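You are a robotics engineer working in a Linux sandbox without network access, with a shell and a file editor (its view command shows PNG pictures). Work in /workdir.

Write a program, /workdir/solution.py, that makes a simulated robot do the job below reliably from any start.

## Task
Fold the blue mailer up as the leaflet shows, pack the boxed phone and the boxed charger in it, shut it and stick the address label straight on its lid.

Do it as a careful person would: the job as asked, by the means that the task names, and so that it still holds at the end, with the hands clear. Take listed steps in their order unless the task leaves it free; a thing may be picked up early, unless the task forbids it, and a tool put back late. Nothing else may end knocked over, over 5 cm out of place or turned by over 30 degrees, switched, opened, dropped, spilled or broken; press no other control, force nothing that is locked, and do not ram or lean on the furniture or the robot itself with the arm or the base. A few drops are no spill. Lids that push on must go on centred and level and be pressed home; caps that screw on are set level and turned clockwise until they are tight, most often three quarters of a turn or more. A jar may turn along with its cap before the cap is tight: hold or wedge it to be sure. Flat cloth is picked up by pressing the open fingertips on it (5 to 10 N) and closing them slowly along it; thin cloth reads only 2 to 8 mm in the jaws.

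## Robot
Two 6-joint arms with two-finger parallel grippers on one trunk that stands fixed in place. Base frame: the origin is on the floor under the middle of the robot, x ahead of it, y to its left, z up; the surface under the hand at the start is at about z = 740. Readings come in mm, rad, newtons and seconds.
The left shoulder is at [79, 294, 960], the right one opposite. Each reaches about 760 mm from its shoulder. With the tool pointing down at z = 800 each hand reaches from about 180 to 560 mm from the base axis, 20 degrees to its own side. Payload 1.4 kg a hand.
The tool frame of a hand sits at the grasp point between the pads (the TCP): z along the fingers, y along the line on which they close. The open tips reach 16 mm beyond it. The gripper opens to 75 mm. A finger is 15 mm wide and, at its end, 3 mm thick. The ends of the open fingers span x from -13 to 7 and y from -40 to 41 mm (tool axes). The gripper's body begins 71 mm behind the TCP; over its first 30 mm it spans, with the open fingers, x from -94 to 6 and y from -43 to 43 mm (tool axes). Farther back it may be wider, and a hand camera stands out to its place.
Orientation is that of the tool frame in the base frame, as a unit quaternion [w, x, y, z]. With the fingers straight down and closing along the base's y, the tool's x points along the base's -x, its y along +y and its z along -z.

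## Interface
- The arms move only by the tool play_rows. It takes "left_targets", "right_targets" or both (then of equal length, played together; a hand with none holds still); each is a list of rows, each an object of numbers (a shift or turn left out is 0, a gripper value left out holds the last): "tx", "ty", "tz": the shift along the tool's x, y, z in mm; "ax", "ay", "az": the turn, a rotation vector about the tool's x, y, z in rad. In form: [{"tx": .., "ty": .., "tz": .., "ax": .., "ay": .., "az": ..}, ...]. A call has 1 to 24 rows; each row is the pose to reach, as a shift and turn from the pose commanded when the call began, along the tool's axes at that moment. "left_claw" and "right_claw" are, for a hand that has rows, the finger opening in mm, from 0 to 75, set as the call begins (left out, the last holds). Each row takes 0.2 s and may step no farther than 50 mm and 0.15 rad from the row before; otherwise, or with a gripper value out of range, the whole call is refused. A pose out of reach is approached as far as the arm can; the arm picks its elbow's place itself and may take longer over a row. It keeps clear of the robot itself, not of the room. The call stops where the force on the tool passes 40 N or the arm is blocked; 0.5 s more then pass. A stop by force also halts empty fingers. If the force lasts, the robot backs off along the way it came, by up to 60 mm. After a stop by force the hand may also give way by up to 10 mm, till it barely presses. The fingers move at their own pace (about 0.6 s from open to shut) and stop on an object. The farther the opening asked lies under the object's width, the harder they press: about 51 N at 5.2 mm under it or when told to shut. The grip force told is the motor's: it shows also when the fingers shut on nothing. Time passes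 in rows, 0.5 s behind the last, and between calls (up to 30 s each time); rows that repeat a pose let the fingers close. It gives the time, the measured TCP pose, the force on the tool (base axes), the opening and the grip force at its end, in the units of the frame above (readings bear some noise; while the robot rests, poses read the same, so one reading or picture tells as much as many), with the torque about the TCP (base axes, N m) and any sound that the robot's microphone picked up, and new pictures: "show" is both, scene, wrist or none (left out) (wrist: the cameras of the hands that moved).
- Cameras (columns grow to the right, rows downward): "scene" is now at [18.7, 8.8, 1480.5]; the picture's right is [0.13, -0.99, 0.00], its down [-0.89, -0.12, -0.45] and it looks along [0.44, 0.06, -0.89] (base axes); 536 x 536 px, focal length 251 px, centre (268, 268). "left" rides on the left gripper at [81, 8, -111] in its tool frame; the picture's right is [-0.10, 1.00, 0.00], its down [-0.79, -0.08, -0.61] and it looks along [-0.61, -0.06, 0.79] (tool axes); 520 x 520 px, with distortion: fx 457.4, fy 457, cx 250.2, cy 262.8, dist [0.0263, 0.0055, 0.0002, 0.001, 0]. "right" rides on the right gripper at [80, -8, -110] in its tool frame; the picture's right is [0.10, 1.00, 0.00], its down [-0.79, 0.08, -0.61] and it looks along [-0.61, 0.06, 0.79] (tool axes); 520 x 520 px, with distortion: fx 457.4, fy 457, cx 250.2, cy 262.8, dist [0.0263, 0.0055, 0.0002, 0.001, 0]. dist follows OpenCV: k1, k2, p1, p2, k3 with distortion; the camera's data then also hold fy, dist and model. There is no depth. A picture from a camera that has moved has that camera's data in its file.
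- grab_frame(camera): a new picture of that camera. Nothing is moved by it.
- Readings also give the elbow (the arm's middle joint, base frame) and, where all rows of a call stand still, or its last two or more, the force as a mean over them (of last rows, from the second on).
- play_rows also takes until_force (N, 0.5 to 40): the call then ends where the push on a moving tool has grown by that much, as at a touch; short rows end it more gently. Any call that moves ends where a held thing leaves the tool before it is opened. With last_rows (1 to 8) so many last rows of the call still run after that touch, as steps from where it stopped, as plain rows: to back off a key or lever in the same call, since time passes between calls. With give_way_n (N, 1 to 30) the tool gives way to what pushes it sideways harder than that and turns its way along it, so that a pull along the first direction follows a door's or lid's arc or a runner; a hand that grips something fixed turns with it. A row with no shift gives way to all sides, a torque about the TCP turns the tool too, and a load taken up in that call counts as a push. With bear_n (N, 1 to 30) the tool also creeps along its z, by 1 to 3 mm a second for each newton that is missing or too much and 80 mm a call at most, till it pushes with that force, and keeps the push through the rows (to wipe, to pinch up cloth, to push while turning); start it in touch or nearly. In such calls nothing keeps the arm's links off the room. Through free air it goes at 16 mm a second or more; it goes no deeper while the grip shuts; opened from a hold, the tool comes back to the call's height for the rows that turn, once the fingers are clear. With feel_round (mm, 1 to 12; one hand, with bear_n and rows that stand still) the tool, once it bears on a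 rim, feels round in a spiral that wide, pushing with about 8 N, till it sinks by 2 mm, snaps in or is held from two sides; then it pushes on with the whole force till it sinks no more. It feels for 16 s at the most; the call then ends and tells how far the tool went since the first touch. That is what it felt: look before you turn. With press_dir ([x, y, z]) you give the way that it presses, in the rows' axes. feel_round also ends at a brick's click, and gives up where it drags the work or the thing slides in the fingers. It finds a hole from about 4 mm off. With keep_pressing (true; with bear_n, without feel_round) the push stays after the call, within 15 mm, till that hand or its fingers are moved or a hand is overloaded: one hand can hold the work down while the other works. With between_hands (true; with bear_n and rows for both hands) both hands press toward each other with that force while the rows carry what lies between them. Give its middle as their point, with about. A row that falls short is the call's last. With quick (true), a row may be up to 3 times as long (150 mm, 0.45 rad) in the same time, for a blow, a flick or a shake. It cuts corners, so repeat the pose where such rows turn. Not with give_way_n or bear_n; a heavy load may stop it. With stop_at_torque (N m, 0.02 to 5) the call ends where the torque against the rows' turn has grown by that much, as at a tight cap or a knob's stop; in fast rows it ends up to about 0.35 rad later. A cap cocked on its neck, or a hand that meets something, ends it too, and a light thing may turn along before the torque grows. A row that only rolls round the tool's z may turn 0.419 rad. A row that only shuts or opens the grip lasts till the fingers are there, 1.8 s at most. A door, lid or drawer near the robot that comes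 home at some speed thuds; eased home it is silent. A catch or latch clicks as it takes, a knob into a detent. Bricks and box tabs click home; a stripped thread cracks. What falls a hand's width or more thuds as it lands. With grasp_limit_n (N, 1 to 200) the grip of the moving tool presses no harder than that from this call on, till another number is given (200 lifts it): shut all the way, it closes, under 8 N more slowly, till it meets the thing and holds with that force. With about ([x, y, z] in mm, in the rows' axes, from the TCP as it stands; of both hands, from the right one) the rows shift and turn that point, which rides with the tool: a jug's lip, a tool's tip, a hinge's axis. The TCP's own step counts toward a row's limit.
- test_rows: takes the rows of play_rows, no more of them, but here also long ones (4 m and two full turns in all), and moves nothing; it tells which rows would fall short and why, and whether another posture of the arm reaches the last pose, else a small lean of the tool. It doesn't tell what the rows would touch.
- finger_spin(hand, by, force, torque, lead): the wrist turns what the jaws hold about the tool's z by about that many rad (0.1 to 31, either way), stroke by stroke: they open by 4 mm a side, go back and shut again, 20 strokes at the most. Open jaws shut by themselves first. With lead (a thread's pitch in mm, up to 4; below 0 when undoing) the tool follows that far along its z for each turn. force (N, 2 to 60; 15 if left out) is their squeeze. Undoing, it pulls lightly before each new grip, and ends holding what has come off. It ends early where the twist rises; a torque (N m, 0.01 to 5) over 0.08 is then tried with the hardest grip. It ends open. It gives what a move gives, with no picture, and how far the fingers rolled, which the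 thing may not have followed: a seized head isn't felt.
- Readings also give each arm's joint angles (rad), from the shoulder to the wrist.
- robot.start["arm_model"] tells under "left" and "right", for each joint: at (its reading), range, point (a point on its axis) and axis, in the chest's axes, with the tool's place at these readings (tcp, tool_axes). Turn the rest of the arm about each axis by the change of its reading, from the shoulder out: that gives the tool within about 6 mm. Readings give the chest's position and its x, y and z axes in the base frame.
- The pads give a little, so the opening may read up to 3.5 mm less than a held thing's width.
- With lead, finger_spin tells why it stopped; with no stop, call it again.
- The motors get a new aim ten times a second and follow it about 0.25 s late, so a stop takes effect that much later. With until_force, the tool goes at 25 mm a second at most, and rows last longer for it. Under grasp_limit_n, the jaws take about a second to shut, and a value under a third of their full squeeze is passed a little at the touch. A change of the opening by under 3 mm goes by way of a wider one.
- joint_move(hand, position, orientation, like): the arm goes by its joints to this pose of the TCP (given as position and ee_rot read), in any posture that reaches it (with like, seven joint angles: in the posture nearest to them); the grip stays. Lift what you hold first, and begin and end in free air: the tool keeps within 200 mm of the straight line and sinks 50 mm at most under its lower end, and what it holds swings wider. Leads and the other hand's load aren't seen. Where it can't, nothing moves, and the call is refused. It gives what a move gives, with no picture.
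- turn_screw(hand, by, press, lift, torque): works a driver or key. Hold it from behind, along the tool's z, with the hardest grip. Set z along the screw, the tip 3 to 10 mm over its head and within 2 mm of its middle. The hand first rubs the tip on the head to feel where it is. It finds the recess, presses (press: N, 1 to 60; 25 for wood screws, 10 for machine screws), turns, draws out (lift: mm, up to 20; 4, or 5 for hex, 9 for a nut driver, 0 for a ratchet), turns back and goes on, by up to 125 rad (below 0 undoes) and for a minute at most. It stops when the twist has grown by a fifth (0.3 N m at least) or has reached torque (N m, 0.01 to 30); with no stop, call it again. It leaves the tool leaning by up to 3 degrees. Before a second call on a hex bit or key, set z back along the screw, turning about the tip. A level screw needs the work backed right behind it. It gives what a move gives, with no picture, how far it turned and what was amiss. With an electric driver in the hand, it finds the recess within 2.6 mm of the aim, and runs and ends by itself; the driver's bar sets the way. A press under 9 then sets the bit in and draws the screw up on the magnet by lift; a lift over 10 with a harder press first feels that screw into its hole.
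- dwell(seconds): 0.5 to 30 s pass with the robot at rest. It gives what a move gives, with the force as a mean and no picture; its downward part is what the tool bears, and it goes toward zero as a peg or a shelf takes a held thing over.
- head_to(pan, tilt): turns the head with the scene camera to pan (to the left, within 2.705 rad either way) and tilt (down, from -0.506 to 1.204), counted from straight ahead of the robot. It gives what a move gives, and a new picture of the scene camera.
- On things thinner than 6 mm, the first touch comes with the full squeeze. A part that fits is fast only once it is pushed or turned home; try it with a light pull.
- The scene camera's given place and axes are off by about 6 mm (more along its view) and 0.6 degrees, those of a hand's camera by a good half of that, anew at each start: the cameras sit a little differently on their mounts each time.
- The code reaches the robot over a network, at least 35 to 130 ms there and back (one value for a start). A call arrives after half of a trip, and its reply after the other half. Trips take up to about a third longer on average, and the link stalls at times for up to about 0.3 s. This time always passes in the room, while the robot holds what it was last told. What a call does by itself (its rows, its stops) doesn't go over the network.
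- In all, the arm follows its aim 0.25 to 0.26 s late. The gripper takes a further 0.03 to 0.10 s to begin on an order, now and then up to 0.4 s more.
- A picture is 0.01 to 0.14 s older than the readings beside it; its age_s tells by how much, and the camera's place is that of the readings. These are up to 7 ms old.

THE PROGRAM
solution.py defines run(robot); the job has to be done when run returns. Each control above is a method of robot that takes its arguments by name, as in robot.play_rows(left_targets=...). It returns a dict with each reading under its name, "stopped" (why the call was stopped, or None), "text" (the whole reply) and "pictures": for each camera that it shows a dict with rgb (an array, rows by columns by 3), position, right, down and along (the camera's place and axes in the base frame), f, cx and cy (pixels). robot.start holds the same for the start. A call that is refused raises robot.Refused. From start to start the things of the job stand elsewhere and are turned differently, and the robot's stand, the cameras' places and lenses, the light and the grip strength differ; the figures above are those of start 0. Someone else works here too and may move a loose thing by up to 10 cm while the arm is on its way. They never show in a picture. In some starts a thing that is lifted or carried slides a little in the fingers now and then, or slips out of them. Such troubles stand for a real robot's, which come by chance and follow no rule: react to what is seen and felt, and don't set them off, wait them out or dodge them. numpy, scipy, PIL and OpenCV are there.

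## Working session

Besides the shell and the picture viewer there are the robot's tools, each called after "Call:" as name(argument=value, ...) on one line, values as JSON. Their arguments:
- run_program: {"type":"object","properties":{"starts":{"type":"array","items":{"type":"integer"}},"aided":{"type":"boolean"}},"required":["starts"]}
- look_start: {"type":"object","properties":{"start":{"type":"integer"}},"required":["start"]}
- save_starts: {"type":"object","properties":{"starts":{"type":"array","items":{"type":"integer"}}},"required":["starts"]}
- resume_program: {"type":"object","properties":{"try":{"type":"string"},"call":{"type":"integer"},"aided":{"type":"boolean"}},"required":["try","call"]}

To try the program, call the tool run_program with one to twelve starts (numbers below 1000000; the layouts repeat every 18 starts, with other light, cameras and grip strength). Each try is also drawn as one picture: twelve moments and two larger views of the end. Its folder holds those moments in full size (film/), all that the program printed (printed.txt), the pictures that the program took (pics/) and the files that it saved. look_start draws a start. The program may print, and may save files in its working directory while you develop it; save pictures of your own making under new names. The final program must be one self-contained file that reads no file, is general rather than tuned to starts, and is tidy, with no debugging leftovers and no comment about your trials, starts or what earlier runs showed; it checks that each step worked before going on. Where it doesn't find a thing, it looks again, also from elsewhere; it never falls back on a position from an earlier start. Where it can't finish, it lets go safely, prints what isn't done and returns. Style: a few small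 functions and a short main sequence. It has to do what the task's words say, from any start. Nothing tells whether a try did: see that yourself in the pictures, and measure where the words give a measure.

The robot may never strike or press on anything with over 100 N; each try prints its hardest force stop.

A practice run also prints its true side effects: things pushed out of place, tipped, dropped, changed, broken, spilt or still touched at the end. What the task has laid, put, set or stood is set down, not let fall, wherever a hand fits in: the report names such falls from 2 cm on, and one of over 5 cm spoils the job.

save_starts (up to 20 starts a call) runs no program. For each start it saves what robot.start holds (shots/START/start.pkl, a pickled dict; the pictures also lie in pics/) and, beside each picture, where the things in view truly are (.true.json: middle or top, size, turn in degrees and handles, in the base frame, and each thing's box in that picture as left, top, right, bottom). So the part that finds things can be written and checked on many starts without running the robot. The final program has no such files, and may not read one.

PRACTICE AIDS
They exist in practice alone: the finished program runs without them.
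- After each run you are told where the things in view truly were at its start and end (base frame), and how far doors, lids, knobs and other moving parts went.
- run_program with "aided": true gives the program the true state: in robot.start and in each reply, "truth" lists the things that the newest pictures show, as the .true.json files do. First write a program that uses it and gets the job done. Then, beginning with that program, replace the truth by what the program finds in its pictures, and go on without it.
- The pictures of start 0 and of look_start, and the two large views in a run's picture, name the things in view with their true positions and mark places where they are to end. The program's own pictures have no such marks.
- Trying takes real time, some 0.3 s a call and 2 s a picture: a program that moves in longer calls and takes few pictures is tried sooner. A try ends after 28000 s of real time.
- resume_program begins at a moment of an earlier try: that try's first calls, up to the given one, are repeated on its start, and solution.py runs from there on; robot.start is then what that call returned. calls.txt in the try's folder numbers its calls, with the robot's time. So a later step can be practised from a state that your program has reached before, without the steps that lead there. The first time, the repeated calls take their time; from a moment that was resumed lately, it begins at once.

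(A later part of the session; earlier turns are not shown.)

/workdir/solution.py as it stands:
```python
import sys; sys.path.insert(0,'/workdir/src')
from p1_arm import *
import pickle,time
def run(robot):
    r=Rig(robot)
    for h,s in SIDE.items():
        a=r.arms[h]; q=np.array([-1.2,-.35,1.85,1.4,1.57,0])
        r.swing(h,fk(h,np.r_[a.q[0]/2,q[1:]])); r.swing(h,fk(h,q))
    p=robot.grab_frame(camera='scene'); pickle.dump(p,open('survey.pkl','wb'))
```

```bash
cd /workdir && ls runs | tr '\n' ' '; ls runs/051_start0 runs/076_start1 shots shots/0 shots/0/pics 2>/dev/null | head -80; for r in 048 051 055 059 062 064 067 068 072; do echo "== $r"; cut -c1-210 runs/${r}_start0/log.txt | grep -v 'land miss' | head -70; done 2>/dev/null | head -150
```

```text
002_start0 003_start0 003_start3 004_start0 005_start0 006_start0 007_start0 008_start0 009_start0 010_start0 011_start0 012_start0 013_start0 014_start0 015_start0 016_start0 017_start0 018_start0 019_start0 020_start0 021_start0 022_start0 023_start0 024_start0 025_start0 026_start0 027_start0 028_start0 029_start0 030_start0 031_start0 032_start0 033_start0 034_start0 035_start0 036_start0 037_start0 038_start0 039_start0 040_start0 041_start0 042_start0 043_start0 044_start0 045_start0 046_start0 047_start0 048_start0 049_start0 050_start0 051_start0 052_start0 053_start0 054_start0 055_start0 056_start0 057_start0 058_start0 059_start0 060_start0 061_start0 062_start0 063_start0 064_start0 065_start0 066_start0 067_start0 068_start0 069_start0 070_start0 071_start0 072_start0 073_start0 074_start0 075_start1 075_start15 075_start6 076_start1 076_start15 076_start4 076_start6 076_start8 076_start9 runs/051_start0:
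calls.txt
film
film.png
log.txt
pics
printed.txt
servo.pkl
solution.py
state_ears.pkl
state_ears1.pkl
state_ears2.pkl
state_front.pkl
state_walls.pkl

runs/076_start1:
calls.txt
film
film.png
pics
printed.txt
solution.py
survey.pkl

shots:
0
1
10
11
12
13
14
15
16
17
2
3
4
5
6
7
8
9

shots/0:
pics
start.pkl

shots/0/pics:
000_left.json
000_left.png
000_left.true.json
000_right.json
000_right.png
000_right.true.json
000_scene.json
000_scene.png
000_scene.true.json
== 048
    located 44 [379.3  31.3] 0.0 M[379, 31, 742] 0 t0 
 53 land       l [-80.9  43.1   1.3] e[ 0.1 -1.9  0.6] f[ -0.9  -0.  -15.7] w75 r14 | M[379, 31, 742] 0 t0 F=10 B=39 
 54 close      l [-88.6  42.7   1.9] e[-4.1 -2.3  0.7] f[ -0.8   0.2 -17.4] w52 r14 | M[378, 31, 742] 1 t0 F=10 B=39 l.fing~front:2
 55 crack      l [-85.4  42.7  12.4] e[2.4 0.  3.2] f[ -2.4  -0.7 -15.2] w51 r16 | M[378, 31, 741] 1 t0 F=27 B=39 l.fing~front:1
 56 pried      l [-76.4  43.4  22.5] e[4.9 0.7 4.5] f[  0.4  -0.7 -12.3] w51 r19 | M[378, 31, 741] 1 t0 F=49 B=39 l.fing~front:1
   ! 57 ['stopped in row 2 (left hand): the force on the tool passed its limit at 40 N (the readings are from after the stop); the commanded pose is now the measured one']
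 58 off        l [-92.9  43.2  79.1] e[ 2.5  0.5 -6.6] f[ 0.1 -0.2  6. ] w64 r10 | M[378, 33, 741] 1 t0 F=22 B=39 
 59 pried      l [-92.7  42.3 110.9] e[ 2.8 -0.4 -4.7] f[ 0.2 -0.2  5.8] w64 r2 | M[378, 33, 741] 1 t0 F=22 B=39 
    located 60 [377.6  32.8] 0.8 M[378, 33, 741] 1 t0 F=22 B=39
KEEP pried 60
 64 land       l [-81.3   1.1   6.4] e[ 8.4 -3.7 -1.7] f[-1.6  2.5 -2.2] w58 r7 | M[377, 33, 741] 1 t0 F=19 B=38 l.fing~front:0
 65 close      l [-85.4   2.8  13.5] e[ 1.6 -2.   3.8] f[ 0.3 -0.4 -8.5] w36 r12 | M[379, 32, 741] 0 t0 F=30 B=38 l.fing~front:0
 66 F45        l [-79.7   2.8  32.9] e[ 6.7 -2.1  2.3] f[-1.8  1.4 -2.5] w16 r9 | M[379, 32, 741] 0 t0 F=54 B=38 l.fing~front:0
 67 F90        l [-51.5   2.7  44.1] e[ 0.1 -2.1 -5.6] f[-1.7  3.1 -0.3] w3 r9 | M[379, 32, 741] 0 t0 F=88 B=38 l.fing~front:0
 68 turn       l [-23.6   3.   34.7] e[-0.4 -1.8 -5.8] f[-0.3  1.3 -3.8] w2 r13 | M[379, 32, 741] 0 t0 F=126 B=38 l.fing~front:0
KEEP fork 68
 69 open       l [-9.5  3.6 23.5] e[ 3.5  0.6 -5.6] f[ 1.3  0.1 -6.3] w25 r5 | M[379, 32, 741] 0 t0 F=135 B=38 l.fing~front:0
 70 upright    l [-9.4  3.9 28.4] e[-1.1  0.2  0.5] f[ 2.2  0.1 -8.3] w25 r8 | M[379, 32, 741] 0 t0 F=137 B=38 lfe=-2 rfe=-2 
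 71 press      l [-8.5  4.7 27.2] e[ 0.9  0.8 -1.2] f[  2.9   0.2 -10.4] w25 r9 | M[379, 32, 741] 0 t0 F=139 B=38 lfe=-4 rfe=-4 
 72 press      l [-8.2  3.9 25.9] e[ 0.2 -0.7 -1.3] f[  3.9  -0.2 -15.4] w25 r20 | M[379, 32, 741] 0 t0 F=141 B=38 lfe=-8 rfe=-8 
 73 press      l [-7.  5. 23.] e[ 1.2  1.1 -2.9] f[  5.2  -0.5 -19.3] w25 r22 | M[379, 32, 741] 0 t0 F=145 B=38 lfe=-15 rfe=-15 
 74 back       l [-32.2   5.6 112.4] e[ 4.8  0.6 -0.6] f[-1.   1.6  2.1] w24 r3 | M[387, 32, 742] -2 t0 F=84 B=38 lfe=-6 rfe=-6 
    located 75 [387.2  31.8] -1.8 M[387, 32, 742] -2 t0 F=84 B=38 lfe=-6 rfe=-6
KEEP front 75
== 051
    located 44 [379.3  31.3] 0.0 M[379, 31, 742] 0 t0 
 57 land       l [-82.9  44.6   0.9] e[-1.9 -0.4  0.2] f[ -0.6  -0.1 -15.7] w75 r13 | M[379, 31, 742] 0 t0 F=10 B=39 
 58 close      l [-87.6  44.6   1.3] e[-3.1 -0.4  0.1] f[ -0.7   0.1 -14.4] w54 r15 | M[378, 31, 742] 1 t0 F=9 B=39 l.fing~front:3
 59 crack      l [-85.4  44.6  11.7] e[ 1.5 -0.1  2.1] f[ -2.3  -0.8 -13.3] w53 r16 | M[378, 31, 741] 1 t0 F=26 B=39 l.fing~front:2
 60 pried      l [-76.1  45.5  21.8] e[4.9 0.9 3.1] f[  0.4  -0.5 -12.2] w52 r17 | M[378, 31, 741] 1 t0 F=49 B=39 l.fing~front:1
 62 off        l [-92.2  43.9  84.8] e[ 0.1 -0.7 -0.1] f[ 0.1  0.3 -0.5] w70 r7 | M[379, 31, 742] 0 t0 F=22 B=38 
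    located 63 [378.6  31.4] 0.4 M[379, 31, 742] 0 t0 F=22 B=38
 67 land       l [-89.8   4.4   8.3] e[-0.1 -0.4  0.3] f[-0.5  0.6 -3.7] w58 r5 | M[379, 31, 742] 0 t0 F=18 B=38 
 68 close      l [-92.3   7.6  15.4] e[-5.3  2.8  5.6] f[  1.4  -3.2 -11.3] w32 r9 | M[379, 31, 741] 0 t0 F=24 B=38 l.fing~front:0
 69 F45        l [-92.9   8.4  31.5] e[-6.6  3.6  1.1] f[ 0.  -0.5 -4.7] w16 r4 | M[379, 31, 741] 0 t0 F=38 B=38 l.fing~front:3
 70 F90        l [-78.8   8.9  46. ] e[-27.2   4.1  -3.7] f[ 2.5  0.1 -5.1] w11 r11 | M[379, 31, 741] 0 t0 F=58 B=38 
 71 turn       l [-18.8   6.9  45.7] e[4.5 2.1 5.3] f[-1.6 -1.1 -7.1] w2 r11 | M[379, 31, 741] 0 t0 F=126 B=38 Lid=1 
 72 open       l [-7.7 13.5 29.2] e[  0.4   6.6 -10.9] f[ 3.8 -0.2 -2.2] w26 r1 | M[383, 32, 742] -1 t0 F=126 B=38 Lid=1 l.fing~front:0
 73 upright    l [-3.6 14.4 31.9] e[ 2.8  1.1 -1.9] f[ 3.6  0.2 -6.1] w26 r3 | M[383, 32, 741] -1 t0 F=135 B=38 Lid=1 l.fing~front:4
 74 press      l [-3.9 13.8 30.1] e[-0.3 -0.6 -1.8] f[ 4.6  0.5 -7.7] w26 r14 | M[383, 32, 741] -1 t0 F=138 B=38 Lid=1 lfe=-2 rfe=-2 
 75 press      l [-2.7 14.5 27.8] e[ 1.2  0.7 -2.4] f[  5.7   0.4 -12.7] w26 r16 | M[383, 32, 741] -1 t0 F=141 B=38 Lid=1 lfe=-7 rfe=-7 
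 76 press      l [-1.3 15.  25.7] e[ 1.4  0.6 -2.1] f[  6.3   0.3 -16.8] w26 r18 | M[383, 32, 741] -1 t0 F=144 B=38 Lid=1 lfe=-14 rfe=-14 
 77 back       l [-58.8  15.4 116.7] e[0.5 0.4 1. ] f[-0.1  0.5  1. ] w25 r4 | M[383, 32, 742] -1 t0 F=83 B=38 lfe=-5 rfe=-5 
    located 78 [382.8  31.6] -0.6 M[383, 32, 742] -1 t0 F=83 B=38 lfe=-5 rfe=-5
KEEP front 78
 81 under      l [211.4  46.1  73.1] e[-1.5  0.6 -6.1] f[ 0.  -0.3 -0.9] w0 r9 | M[383, 32, 742] -1 t0 B=38 rfe=-5 l.fing~tuck:2
 82 B88        l [ 56.   46.3 168.7] e[-8.5  1.3 -2.4] f[-1.  -0.6 -0.5] w0 r7 | M[383, 32, 744] -1 t1 B=88 Lid=6 rfe=-5 rbe=-1 ro=1 l.fing~tuck:3
 83 B115       l [-5.3 25.6 96.9] e[-16.    2.3  -5. ] f[-0.4  0.4 -1.1] w0 r6 | M[383, 32, 741] -1 t0 F=83 B=121 Lid=6 lfe=-5 rfe=-5 
 84 B135       l [ 7.1 21.1 49.2] e[-7.   1.1  3.2] f[-0.7 -0.8 -4.4] w0 r4 | M[383, 32, 741] -1 t0 F=83 B=135 Lid=2 lfe=-5 rfe=-5 lbe=-1 
 85 press      l [ 3.8 22.1 46. ] e[-3.3  1.  -3.2] f[-2.8  0.2 -6.5] w0 r10 | M[383, 32, 741] -1 t0 F=83 B=138 Lid=2 lfe=-5 rfe=-5 lbe=-4 
 86 press      l [-0.4 22.7 41.1] e[-4.2  0.6 -4.9] f[ -4.6   0.8 -12. ] w0 r14 | M[383, 32, 741] -1 t0 F=83 B=142 Lid=2 lfe=-5 rfe=-5 lbe=-10 
 87 press      l [-5.2 23.7 35.7] e[-4.8  1.  -5.4] f[ -5.1   1.  -16.5] w0 r17 | M[382, 32, 741] -1 t0 F=83 B=146 Lid=2 lfe=-5 rfe=-5 lbe=-20 
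    snap 88 scene  M[382, 32, 741] -1 t0 F=83 B=148 Lid=2 lfe=-5 rfe=-5 lbe=-26 rbe=-26
 89 unload     l [-0.4 20.9 40.5] e[ 4.8 -2.8  4.8] f[-0.8 -0.7 -3. ] w0 r7 | M[382, 32, 741] -1 t0 F=83 B=147 Lid=2 lfe=-5 rfe=-5 lbe=-27 rbe=-27 
 91 back       l [ 28.7 168.2 192.2] e[-1.3 -1.8  2.2] f[ 0.7 -0.1 -1.4] w0 r7 | M[382, 32, 742] 0 t0 Lid=1 lfe=-5 rfe=-5 lbe=-11 rbe=-11 ro=-1 
    located 95 [381.7  31.7] 0.0 M[382, 32, 742] 0 t0 lfe=-5 rfe=-5
KEEP walls 95
 99 pin        r [  3.8 -32.7   3.5] e[-1.2 -2.7  0.5] f[ -0.1   0.3 -19.2] w0 r15 | M[382, 32, 741] 0 t0 F=83 B=85 Lid=1 lfe=-5 rfe=-5 lbe=-11 rbe=-11 
   ! 101 ['stopped in row 4 (left hand): the force on the tool passed its limit at 40 N (the readings are from after the stop); the commanded pose is now the measured one']
103 e85        l [-43.7 101.8  14. ] e[1.9 0.1 4. ] f[ 0.4 -5.  -5. ] w48 r7 | M[396, 26, 741] -10 t0 F=96 B=82 Lid=1 lfe=5 rfe=-5 rbe=-11 
104 e130       l [-56.8  74.3   9.3] e[-9.1 -3.3 -1.6] f[ 0.4 -0.  -0.2] w48 r4 | M[397, 25, 741] -11 t0 F=96 B=82 Lid=1 lfe=4 rfe=-5 rbe=-11 
105 squeeze    l [-53.4  62.   14.6] e[-3.4 -1.  -0.4] f[0.  0.9 0.5] w0 r2 | M[397, 25, 741] -11 t0 F=84 B=82 Lid=1 lfe=1 rfe=-5 lbe=-11 rbe=-11 l.fing~front:0 l.fing~front ear+:0
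107 off        l [-37.8 171.8  95.8] e[ 0.2 -1.2  0.8] f[0.6 1.2 1.6] w40 r5 | M[402, 25, 741] -14 t0 F=84 B=81 Lid=1 lfe=1 rfe=-5 rbe=-11 
111 e85        l [18.7 92.7 17.3] e[-3.4 -6.   4.3] f[ 0.6 -0.4 -0.8] w0 r7 | M[402, 25, 741] -14 t0 F=81 B=81 Lid=1 rfe=-5 lbe=-11 rbe=-11 
112 e130       l [52.  62.9 22.1] e[17.3  1.1  9.1] f[ 0.9 -2.7 -2.8] w0 r7 | M[401, 25, 741] -14 t0 F=89 B=81 lfe=11 rfe=-5 lbe=-11 rbe=-11 cam~body:18 l.fing~back:0 l.fing~back ear+:1 l.body~wing+:0
113 off        l [  3.5 171.9  90.7] e[-1.1  0.1 -2.3] f[-1.5  2.   3.2] w0 r3 | M[401, 25, 741] -13 t0 F=74 B=81 Lid=1 lfe=-1 rfe=-5 rbe=-11 
    located 117 [400.7  24.7] -13.0 M[401, 25, 741] -13 t0 lfe=-1 rfe=-5 rbe=-11
KEEP ears1 117
121 pin        l [-0.5 32.3  2. ] e[-5.5  2.3 -1. ] f[  0.   -0.3 -18.9] w0 r17 | M[401, 25, 741] -13 t0 F=74 B=81 Lid=1 lfe=-1 rfe=-5 lbe=-11 rbe=-11 
MARGIN None right -0.11536886790985523
MARGIN None right -0.23957628191405256
   ! 123 ['stopped in row 4 (right hand): the force on the tool passed its limit at 57 N (the readings are from after the stop); the commanded pose is now the measured one']
MARGIN e85 right -0.19641974099453874
   ! 125 ['stopped in row 4 (right hand): the force on the tool passed its limit at 52 N (the readings are from after the stop); the commanded pose is now the measured one']
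125 e85        r [-116.6 -152.2   10.7] e[0. 0. 0.] f[ 0.2 -2.7  3.2] w48 r3 | M[402, 24, 741] -13 t0 F=74 B=81 Lid=1 lfe=-1 rfe=-5 lbe=-11 
MARGIN e130 right -0.11523691374793943
   ! 126 ['stopped in row 6 (right hand): the force on the tool passed its limit at 40 N (the readings are from after the stop); the commanded pose is now the measured one']
126 e130       r [-114.8 -150.5    9.1] e[0. 0. 0.] f[ 0.4 -2.3  2.8] w48 r1 | M[402, 24, 741] -13 t0 F=74 B=81 Lid=1 lfe=-1 rfe=-5 lbe=-11 
MARGIN squeeze right -0.2743941727828769
128 squeeze    r [-66.8 -67.7   8.1] e[-16.8  -4.7  -6.9] f[-0.1 -0.7  1.3] w0 r4 | M[424, 41, 742] -8 t0 F=76 B=79 Lid=1 lfe=-1 rfe=-1 rbe=-11 r.fing~front:0 r.fing~front ear-:0
MARGIN None right -0.24692501345618645
MARGIN off right -0.24692501345618645
130 off        r [ -39.6 -172.1   95.1] e[-1.6  0.9  0.1] f[-0.4 -3.2  4. ] w40 r4 | M[437, 47, 742] -1 t0 F=79 B=78 Lid=1 lfe=-1 rfe=1 rbe=-11 
MARGIN e85 right -0.03773597776677429
134 e85        r [ 15.3 -92.6  17.3] e[-6.8  6.1  4.3] f[ 0.1 -0.2  0.1] w0 r5 | M[436, 49, 741] -2 t0 F=78 B=78 Lid=1 lfe=-1 rfe=-1 rbe=-11 
MARGIN e130 right -0.18762029341956055
135 e130       r [ 30.6 -58.9  11.8] e[-4.   2.9 -1.2] f[ 0.4  0.3 -0.8] w0 r4 | M[437, 55, 741] -6 t0 F=74 B=78 Lid=1 lfe=-1 rfe=-2 rbe=-11 body~cam:18 r.body~wing-:4
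MARGIN off right -0.25222754290547256
136 off        r [   2.9 -172.5   93.9] e[-1.8 -0.6  0.9] f[-1.2 -1.6  2.4] w0 r4 | M[434, 56, 741] -8 t0 F=73 B=78 Lid=1 lfe=-1 rfe=-1 rbe=-11 
KEEP ears2 136
141 nudge      l [ 47.9  52.4 191.9] e[ 1.9 -2.6  1.9] f[ 0.5 -0.3 -0.7] w0 r11 | M[433, 56, 743] -8 t1 F=73 B=101 Lid=2 lfe=-1 rfe=-1 rbe=-11 
142 nudged     l [ -0.6 167.7 190.6] e[-0.6 -2.3  0.6] f[-0.7 -0.2  2.4] w0 r7 | M[434, 56, 741] -8 t0 F=73 B=85 Lid=2 lfe=-1 lbe=-11 
    located 144 [433.7  55.7] -8.0 M[434, 56, 741] -8 t0 lfe=-1 rfe=-1
KEEP ears 144
== 055
    located 119 [385.3  29.7] -2.0 M[385, 30, 742] -2 t0 lfe=91 rfe=-5 lo=1 rt=1
123 pin        l [-16.1  43.    2.1] e[-4.1  3.  -1.9] f[ -0.5   0.2 -18.2] w0 r16 | M[385, 30, 741] -2 t0 F=82 B=76 Lid=1 lfe=91 rfe=-5 lbe=85 lo=1 
127 e85        r [ 18.6 -97.5  21.2] e[-3.6  2.3  1.2] f[-0.1  0.6  0.1] w0 r7 | M[385, 30, 741] -2 t0 F=82 B=77 lfe=91 rfe=-5 lbe=85 rbe=87 lo=1 rt=1 
128 e158       r [ 43.8 -62.5  20.8] e[-2.2 -0.2 -1.2] f[ 2.7  2.1 -1.2] w0 r5 | M[385, 30, 741] -2 t0 F=82 B=63 lfe=91 rfe=-5 lbe=85 rbe=157 lo=1 rt=1 
129 off        r [   2.  -134.   102.4] e[ 1.  -1.7  0.4] f[ 0.1  0.7 -0.7] w0 r5 | M[385, 30, 741] -2 t0 F=82 B=64 lfe=91 rfe=-5 lbe=85 rbe=84 lo=1 rt=1 
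133 e90        r [ -56.9 -103.6   22.7] e[-4.9 -6.6 -0.3] f[ 1.1  4.  -3.8] w61 r4 | M[385, 30, 741] -2 t0 F=93 B=64 lfe=91 rfe=85 lbe=85 rbe=84 lo=1 rt=1 l.fing~front:1 r.fing~front ear-:0
134 e130       r [-53.9 -66.   20.5] e[ 0.1 -2.  -2.5] f[-0.1  0.9 -0.2] w62 r6 | M[385, 30, 741] -2 t0 F=83 B=64 lfe=91 rfe=136 lbe=85 rbe=84 lo=1 rt=1 r.fing~front ear-:0
135 squeeze    r [-49.5 -66.4  21.7] e[ 0.5 -2.4 -1.3] f[-0.2  0.6 -0.8] w7 r4 | M[385, 30, 741] -2 t0 F=90 B=64 lfe=91 rfe=172 lbe=85 rbe=84 lo=1 rt=1 r.fing~front:0 r.fing~front ear-:0
137 off        r [ -33.7 -157.   102.4] e[ 2.3 -3.  -0.6] f[-0.2  0.7 -0.8] w44 r5 | M[385, 30, 741] -2 t0 F=84 B=64 rfe=91 lbe=85 rbe=84 rt=1 
139 nudge      r [  54.4 -123.5  116.3] e[-1.6 -1.5 -1.7] f[-1.4  0.  -1.4] w0 r10 | M[385, 30, 741] -2 t0 F=84 B=89 rfe=91 lbe=85 rbe=84 rw=11 r.fing~wing-:0
140 nudged     r [  18.9 -202.9  100.1] e[-1.1 -2.9  0.1] f[0.1 0.4 1.2] w0 r10 | M[385, 30, 741] -2 t0 F=84 B=85 rfe=91 lbe=85 rt=1 rw=1 
    located 141 [384.6  30. ] -2.1 M[385, 30, 741] -2 t0 F=84 B=85 rfe=91 lbe=85 rt=1 rw=1
KEEP ears 141
145 edge       r [ -19.3 -224.7    1.7] e[0.7 1.5 1.7] f[-0.1  5.9 -3.6] w0 r9 | M[385, 30, 741] -2 t0 F=84 B=85 rfe=91 lbe=85 rt=1 
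146 a20        r [ -19.2 -213.9   44.4] e[0.8 4.5 0.2] f[0.  5.  1.6] w0 r9 | M[385, 31, 741] -2 t0 F=84 B=85 rfe=91 lbe=85 ro=7 rt=14 ri=13 
147 a44        r [ -19.8 -183.6   86.7] e[ 0.2  6.3 -3.2] f[0.2 2.6 1.2] w0 r3 | M[385, 31, 741] -2 t0 F=84 B=85 rfe=91 lbe=85 rbe=84 ro=23 rt=28 ri=15 rw=1 
148 rest       r [ -21.3 -241.5   24.3] e[-1.3 -2.1 -2.6] f[ 0.1 -0.1  1.8] w0 r4 | M[385, 31, 741] -2 t0 F=84 B=85 rfe=91 lbe=85 ro=8 rt=12 ri=1 
KEEP pried 148
151 edge       r [ -17.4 -221.3    5.2] e[-1.4  3.9  1. ] f[ 0.3  3.4 -3.3] w0 r8 | M[385, 31, 741] -2 t0 F=84 B=85 rfe=91 lbe=85 ro=5 rt=16 ri=4 r.fing~inner-:1
152 a45        r [ -14.8 -180.9   83.4] e[1.2 7.3 3.3] f[ 0.3  1.4 -1.6] w0 r9 | M[385, 31, 741] -2 t0 F=84 B=85 rfe=91 lbe=85 rbe=84 ro=28 rt=27 ri=11 rw=1 
153 a90        r [-15.9 -87.6 106.1] e[0.1 4.6 1.1] f[ 0.8  0.6 -1.3] w0 r10 | M[385, 31, 741] -2 t0 F=84 B=84 rfe=91 lbe=85 rbe=89 ro=85 rt=21 ri=6 rw=1 
154 open       r [-15.6 -93.9  97.3] e[0.4 5.1 5.1] f[ 0.7  1.2 -2.1] w60 r4 | M[385, 31, 741] -2 t0 F=84 B=84 rfe=91 lbe=85 rbe=91 ro=90 rt=31 ri=11 rw=1 
155 flat       r [-16.  -77.3  61.8] e[-0.   2.6 -0.4] f[ 0.8  0.8 -4.1] w60 r4 | M[385, 31, 741] -2 t0 F=84 B=84 rfe=91 lbe=84 rbe=90 ro=90 rt=79 ri=12 rw=1 
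156 down       r [-16.5 -78.9  28.9] e[-0.5  3.  -0.5] f[-0.  -1.8 -0.8] w60 r7 | M[385, 31, 741] -2 t0 F=84 B=84 rfe=90 lbe=84 ro=90 rt=93 ri=42 rw=1 
157 w40        r [-15.5 -74.5  28.8] e[0.5 1.5 0.8] f[ 0.6 -0.  -1. ] w40 r9 | M[385, 31, 741] -2 t0 F=84 B=85 rfe=90 lbe=84 ro=90 rt=94 ri=49 rw=1 r.fing~front ear-:3 r.fing~outer-:0 r.fing~top-:1
158 w24        r [-15.4 -82.7  28.7] e[0.6 1.3 0.7] f[-0.3 -0.3  0.4] w24 r5 | M[385, 31, 741] -2 t0 F=85 B=85 rfe=90 lbe=84 ro=90 rt=94 ri=66 rw=1 r.fing~front ear-:3 r.fing~outer-:0 r.fing~top-:1
159 w14        r [-15.4 -85.   28.8] e[0.6 4.  0.8] f[-0.1 -0.8  1. ] w20 r4 | M[385, 31, 741] -2 t0 F=84 B=85 rfe=89 lbe=84 ro=89 rt=89 ri=75 rw=1 r.fing~front ear-:3 r.fing~outer-:0 r.fing~top-:2
160 w10        r [-15.2 -85.3  28.8] e[0.8 5.7 0.8] f[ 0.3 -0.6 -0. ] w20 r4 | M[385, 31, 741] -2 t0 F=84 B=85 rfe=89 lbe=84 ro=89 rt=88 ri=77 rw=1 r.fing~front ear-:4 r.fing~outer-:0 r.fing~top-:2 r.fing~inner
161 pinch      r [-19.  -87.3  23.5] e[-3.   2.7 -4.5] f[ -0.1  -0.7 -21. ] w20 r24 | M[385, 31, 741] -2 t0 F=84 B=85 rfe=89 lbe=84 rbe=89 ro=89 rt=86 ri=80 rw=1 r.fing~outer-:2 r.fing~top-:3 r.fing~inner-:1
163 loose      r [-16.  -83.4  26.1] e[3.  3.9 2.5] f[-0.3 -0.4 -0.3] w30 r3 | M[384, 31, 741] -2 t0 F=84 B=85 rfe=89 lbe=84 rbe=89 ro=88 rt=82 ri=76 rw=1 r.fing~outer-:3
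164 off        r [ -42.9 -157.7  105.4] e[ 1.1 -0.4  1.8] f[ 0.2  0.4 -1.3] w30 r4 | M[384, 31, 741] -2 t0 F=84 B=85 rfe=89 lbe=84 ro=51 rt=55 ri=47 rw=1 
    located 168 [384.3  31. ] -2.0 M[384, 31, 741] -2 t0 lfe=90 rfe=89 ro=51 rt=55 ri=47 rw=1
KEEP side 168
== 059
159 shut       r [-15.6 -90.3  30.5] e[ 0.4 -0.3  0.5] f[-0.1  0.   0.1] w9 r6 | M[385, 32, 741] -2 t0 F=85 B=85 ro=90 rt=69 ri=111 r.fing~front ear-:3 r.fing~outer-:0 r.fing~top-:0 r.fing~inner-:0
grip 31.2 8.8
160 drag       r [-21.5 -95.5  21.7] e[-5.5 -5.5 -2.3] f[  0.5   0.1 -24.1] w9 r28 | M[385, 32, 741] -2 t0 F=85 B=85 ro=90 rt=70 ri=110 r.fing~front ear-:0 r.fing~outer-:1 r.fing~top-:0 r.fing~inner-:0
163 again      r [-15.  -89.7  32.7] e[1.  0.3 2.7] f[ 0.5  0.8 -1.9] w9 r2 | M[385, 32, 741] -2 t0 F=84 B=85 ro=90 rt=74 ri=106 r.fing~front ear-:2 r.fing~outer-:0 r.fing~top-:0 r.fing~inner-:0
grip 16.2 8.9
   ! 164 ['heard: click']
164 drag       r [-20.9 -94.1  15.4] e[-4.9 -4.1 -8.6] f[ -1.1  -0.4 -19. ] w9 r19 | M[385, 32, 741] -2 t0 F=84 B=85 ro=90 rt=84 ri=96 r.fing~front ear-:0 r.fing~outer-:2 r.fing~top-:0 r.fing~inner-:0
166 loose      r [-16.9 -87.8  17.7] e[-0.9  2.1 -0.6] f[-0.1 -0.1  0.5] w22 r3 | M[385, 32, 741] -2 t0 F=84 B=85 ro=90 rt=84 ri=96 r.fing~outer-:3
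170 press      r [-10.7 -93.3  67.1] e[-2.7 -3.3 -0.9] f[ -0.1   0.  -21.2] w0 r19 | M[385, 32, 741] -2 t0 F=84 B=85 ro=90 rt=88 ri=92 
171 off        r [ -33.  -161.6  119.9] e[ 0.  -1.6  1.9] f[-0.2  0.3 -0.6] w0 r6 | M[385, 32, 741] -2 t0 F=84 B=85 ro=90 rt=88 ri=91 
    located 175 [385.   31.7] -2.0 M[385, 32, 741] -2 t0 ro=90 rt=88 ri=91
KEEP side 175
179 pin        r [-15.2 -44.8   2.9] e[-3.2 -4.8 -1.1] f[ -0.4  -0.3 -17.6] w0 r16 | M[385, 32, 741] -2 t0 F=84 B=85 ro=90 rt=88 ri=91 
183 edge       l [-17.8 224.4   1.7] e[ 2.2 -1.8  1.7] f[-0.1 -5.8 -2.2] w0 r7 | M[385, 32, 741] -2 t0 F=84 B=85 ro=90 rt=88 ri=91 
184 a20        l [-18.  213.9  44.6] e[ 2.  -4.5  0.4] f[-0.  -5.4  0. ] w0 r6 | M[385, 31, 741] -2 t0 F=84 B=85 lo=7 lt=14 li=13 ro=90 rt=88 ri=91 
185 a44        l [-18.2 180.9  88.8] e[ 1.8 -8.9 -1.2] f[-0.2 -2.7  1.2] w0 r3 | M[385, 31, 741] -2 t0 F=84 B=85 lo=25 lt=27 li=15 ro=90 rt=88 ri=91 
186 rest       l [-23.5 238.5  24.5] e[-3.5 -0.8 -2.4] f[0.1 0.1 2.8] w0 r3 | M[385, 31, 741] -2 t0 F=84 B=85 lo=7 lt=10 ro=90 rt=88 ri=91 
189 edge       l [-15.6 221.6   6.8] e[ 0.4 -3.7  2.5] f[ 0.2 -3.4 -2.2] w0 r10 | M[385, 31, 741] -2 t0 F=84 B=85 lo=2 lt=16 li=5 ro=90 rt=88 ri=91 l.fing~inner+:1
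190 a45        l [-13.7 179.6  83.6] e[ 2.3 -8.6  3.5] f[ 0.2 -1.2 -1.6] w0 r5 | M[384, 31, 741] -2 t0 F=84 B=85 lo=30 lt=26 li=11 ro=90 rt=88 ri=91 l.fing~inner+:3
191 a90        l [-14.2  87.3 105.4] e[ 1.8 -4.9  0.5] f[-0.2 -0.5  0.3] w0 r3 | M[384, 31, 741] -2 t0 F=84 B=85 lo=86 lt=19 li=6 ro=90 rt=88 ri=91 
```

```bash
cd /workdir && for r in 039 040 046 047 048 051 054 055 059 062 064 067 068 072 073 074; do echo "== $r"; cat runs/${r}_start0/solution.py | grep -v '^import\|^from' | cut -c1-330; done
```

```text
== 039
def run(robot):
    x=X.load(robot,'027_start0/state_front.pkl'); w=H(x,1)
    w.park(); locate(x)
    back_sweep(x,1); back_sweep2(x,1); x.keep('back')
    x.sheet()
== 040
def run(robot):
    x=X.load(robot,'039_start0/state_stage2.pkl'); w=H(x,1)
    back_sweep2(x,1); x.keep('back')
    x.sheet()
== 046
def run(robot):
    x=X.load(robot,'043_start0/state_carried.pkl'); w=H(x,1); h=H(x,1,True); locate(x)
    try:
        front_sweep(x,1); x.keep('front')
        T=at([5,-30,3],tilt(100,-6,-22)); h.over(frame(p=[-15,0,0])@T,0,high=80); h.go(up(T,8),step=12,settle=1); h.go([up(T,-1),(T,[0,0,-20])],step=4,tag='pin'); x.keep('pin')
        ear(x,1,-1); ear(x,1,1); w.park(); x.keep('ears')
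    finally: x.sheet()
== 047
def run(robot):
    x=X.load(robot,'039_start0/state_stage2.pkl'); w=H(x,1); h=H(x,1,True)
    try:
        g=w.goal; w.go([frame(p=[10,110,0])@g,frame(p=[-20,150,70])@g,at([-40,150,150],tilt(-40,0,10))],tag='out'); locate(x); x.keep('out')
        r,R,sg=fork(x,w,x.A['front']); x.keep('fork')
        overfold(x,w,r,R,sg); locate(x); x.keep('front')
    finally: x.sheet()
== 048
def run(robot):
    x=X.load(robot,'047_start0/state_out.pkl'); w=H(x,1); h=H(x,1,True); locate(x)
    try:
        for k in range(3):
            a=np.radians(x.A['front'])
            if a>.33: break
            pry3(w,[-51.6-63*np.cos(a),45,0],[-1,0,0],-90,top=36,N=17,O=6); w.go(up(w.goal,30),show='both',tag='pried'); locate(x)
        x.keep('pried')
        r,R,sg=fork(x,w,x.A['front']); x.keep('fork')
        overfold(x,w,r,R,sg); locate(x); x.keep('front')
    finally: x.sheet()
== 051
def run(robot):
    x=X.load(robot,'047_start0/state_out.pkl'); w=H(x,1); h=H(x,1,True); locate(x)
    try:
        for k in range(3):
            a=np.radians(x.A['front'])
            if a>.33: break
            pry3(w,[-51.6-63*np.cos(a),45,0],[-1,0,0],-90,top=36,N=17,O=6); locate(x)
        r,R,sg=fork(x,w,x.A['front'])
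        overfold(x,w,r,R,sg); locate(x); x.keep('front')
        back_sweep2(x,1,x.A['back']); x.keep('walls'); x.robot.pics=[]
        hold(h); ear(x,1,-1); ear(x,1,1); w.park(); unhold(h); locate(x); x.keep('ears1')
        w=H(x,-1); h=H(x,-1,True)
        hold(h); ear(x,-1,-1); ear(x,-1,1); x.keep('ears2'); w.park(); unhold(h); nudge(x,1); H(x,1).park(); locate(x); x.keep('ears')
    finally: x.sheet()
== 054
def run(robot):
    x=X.load(robot,'052_start0/state_ears1.pkl'); locate(x)
    try:
        sd=-1; w=H(x,sd); h=H(x,sd,True)
        pin_base(h); back_ear(x,sd); front_ear(x,sd); nudge(x,sd); locate(x); x.keep('ears')
        crack_side(x,sd); x.keep('pried')
        side_wall(x,sd); w.park(); unpin_base(h); locate(x); x.keep('side')
    finally: x.sheet()
== 055
def run(robot):
    x=X.load(robot,'052_start0/state_ears1.pkl'); locate(x)
    try:
        sd=-1; w=H(x,sd); h=H(x,sd,True)
        pin_base(h); back_ear(x,sd); front_ear(x,sd); nudge(x,sd); locate(x); x.keep('ears')
        crack_side(x,sd); x.keep('pried')
        side_wall(x,sd); w.park(); unpin_base(h); locate(x); x.keep('side')
    finally: x.sheet()
== 059
QUIET+=['lfe','lbe','rfe','rbe']
def run(robot):
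    x=X.load(robot,'057_start0/state_w24.pkl')
    try:
        sd=-1; w=H(x,sd); h=H(x,sd,True)
        seat(x,sd); w.park(); unpin_base(h); locate(x); x.keep('side')
        sd=1; w=H(x,sd); h=H(x,sd,True)
        pin_base(h); crack_side(x,sd); side_wall(x,sd); seat(x,sd); w.park(); unpin_base(h); locate(x); x.keep('box')
    finally: x.sheet()
== 062
QUIET+=['lfe','lbe','rfe','rbe']
def goods(x):
    for n,t in truth(x.robot.last).items():
        if 'boxed' in n: print('   ',n,apply(inv(x.M),t['centre']),t['yaw'],t['tilt'])
def run(robot):
    x=X.load(robot,'059_start0/state_side.pkl')
    try:
        locate(x); sd=1; w=H(x,sd); h=H(x,sd,True)
        pin_base(h)
        for k in range(3):
            crack_side(x,sd)
            if x.known()[('outer',1)]>3: break
        side_wall(x,sd); seat(x,sd); w.park(); unpin_base(h); locate(x); x.keep('box')
        QUIET.extend(['lo','ro','li','ri'])
        pack(x,'boxed phone',0); goods(x); pack(x,'boxed charger',19); goods(x); h.park(); locate(x); x.keep('packed')
        pin_wall(h); wing(x,1); w.park(); unpin_wall(h); locate(x); x.keep('wing1')
    finally: x.sheet()
== 064
QUIET+=['lfe','lbe','rfe','rbe','lo','ro','li','ri','lt','rt']
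def goods(x):
    for n,t in truth(x.robot.last).items():
        if 'boxed' in n: print('   ',n,apply(inv(x.M),t['centre']),t['yaw'],t['tilt'])
def run(robot):
    x=X.load(robot,'062_start0/state_box.pkl')
    try:
        locate(x); sd=1; w=H(x,sd); h=H(x,sd,True)
        if x.A[('top',1)]<78: return
        pack(x,'boxed phone',0); goods(x); pack(x,'boxed charger',19); goods(x); h.park(); locate(x); x.keep('packed')
        pin_wall(h); wing(x,1); w.park(); unpin_wall(h); locate(x); x.keep('wing1')
    finally: x.sheet()
== 067
QUIET+=['lfe','lbe','rfe','rbe','lo','ro','li','ri','lt','rt']
def run(robot):
    x=X.load(robot,'064_start0/state_packed.pkl')
    try:
        locate(x)
        for sd in (1,-1):
            w=H(x,sd); h=H(x,sd,True)
            pin_goods(h); wing(x,sd); w.park(); unpin_goods(h); locate(x)
            if x.A[('wing',sd)]<60: return
        x.keep('wings'); pin_wall(h); tuck(x); x.keep('tuck'); shut(x); x.keep('shut')
    finally: x.sheet()
== 068
QUIET+=['lfe','lbe','rfe','rbe','lo','ro','li','ri','lt','rt']
def run(robot):
    x=X.load(robot,'067_start0/state_wings.pkl')
    try:
        locate(x); h=H(x,-1,True)
        pin_wall(h); tuck(x); x.keep('tuck')
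        if x.A['tuck']>55: shut(x); x.keep('shut')
    finally: x.sheet()
== 072
QUIET+=['lfe','lbe','rfe','rbe','lo','ro','li','ri','lt','rt','lw','rw']
def run(robot):
    x=X.load(robot,'071_start0/state_tuck.pkl')
    try:
        h=H(x,-1,True)
        shut(x); x.keep('shut'); unpin_wall(h); H(x,1,True).park(); locate(x)
    finally: x.sheet()
== 073
QUIET+=['lfe','lbe','rfe','rbe','lo','ro','li','ri','lt','rt','lw','rw']
def run(robot):
    x=X.load(robot,'072_start0/state_shut.pkl')
    try:
        unpin_wall(H(x,-1,True)); H(x,1,True).park(); locate(x); x.keep('clear')
        take_label(x); x.keep('label')
    finally: x.sheet(3,520)
== 074
QUIET+=['lfe','lbe','rfe','rbe','lo','ro','li','ri','lt','rt','lw','rw']
def run(robot):
    x=X.load(robot,'073_start0/state_label.pkl')
    try:
        lay_label(x); x.keep('laid')
    finally: x.sheet(3,520)
```

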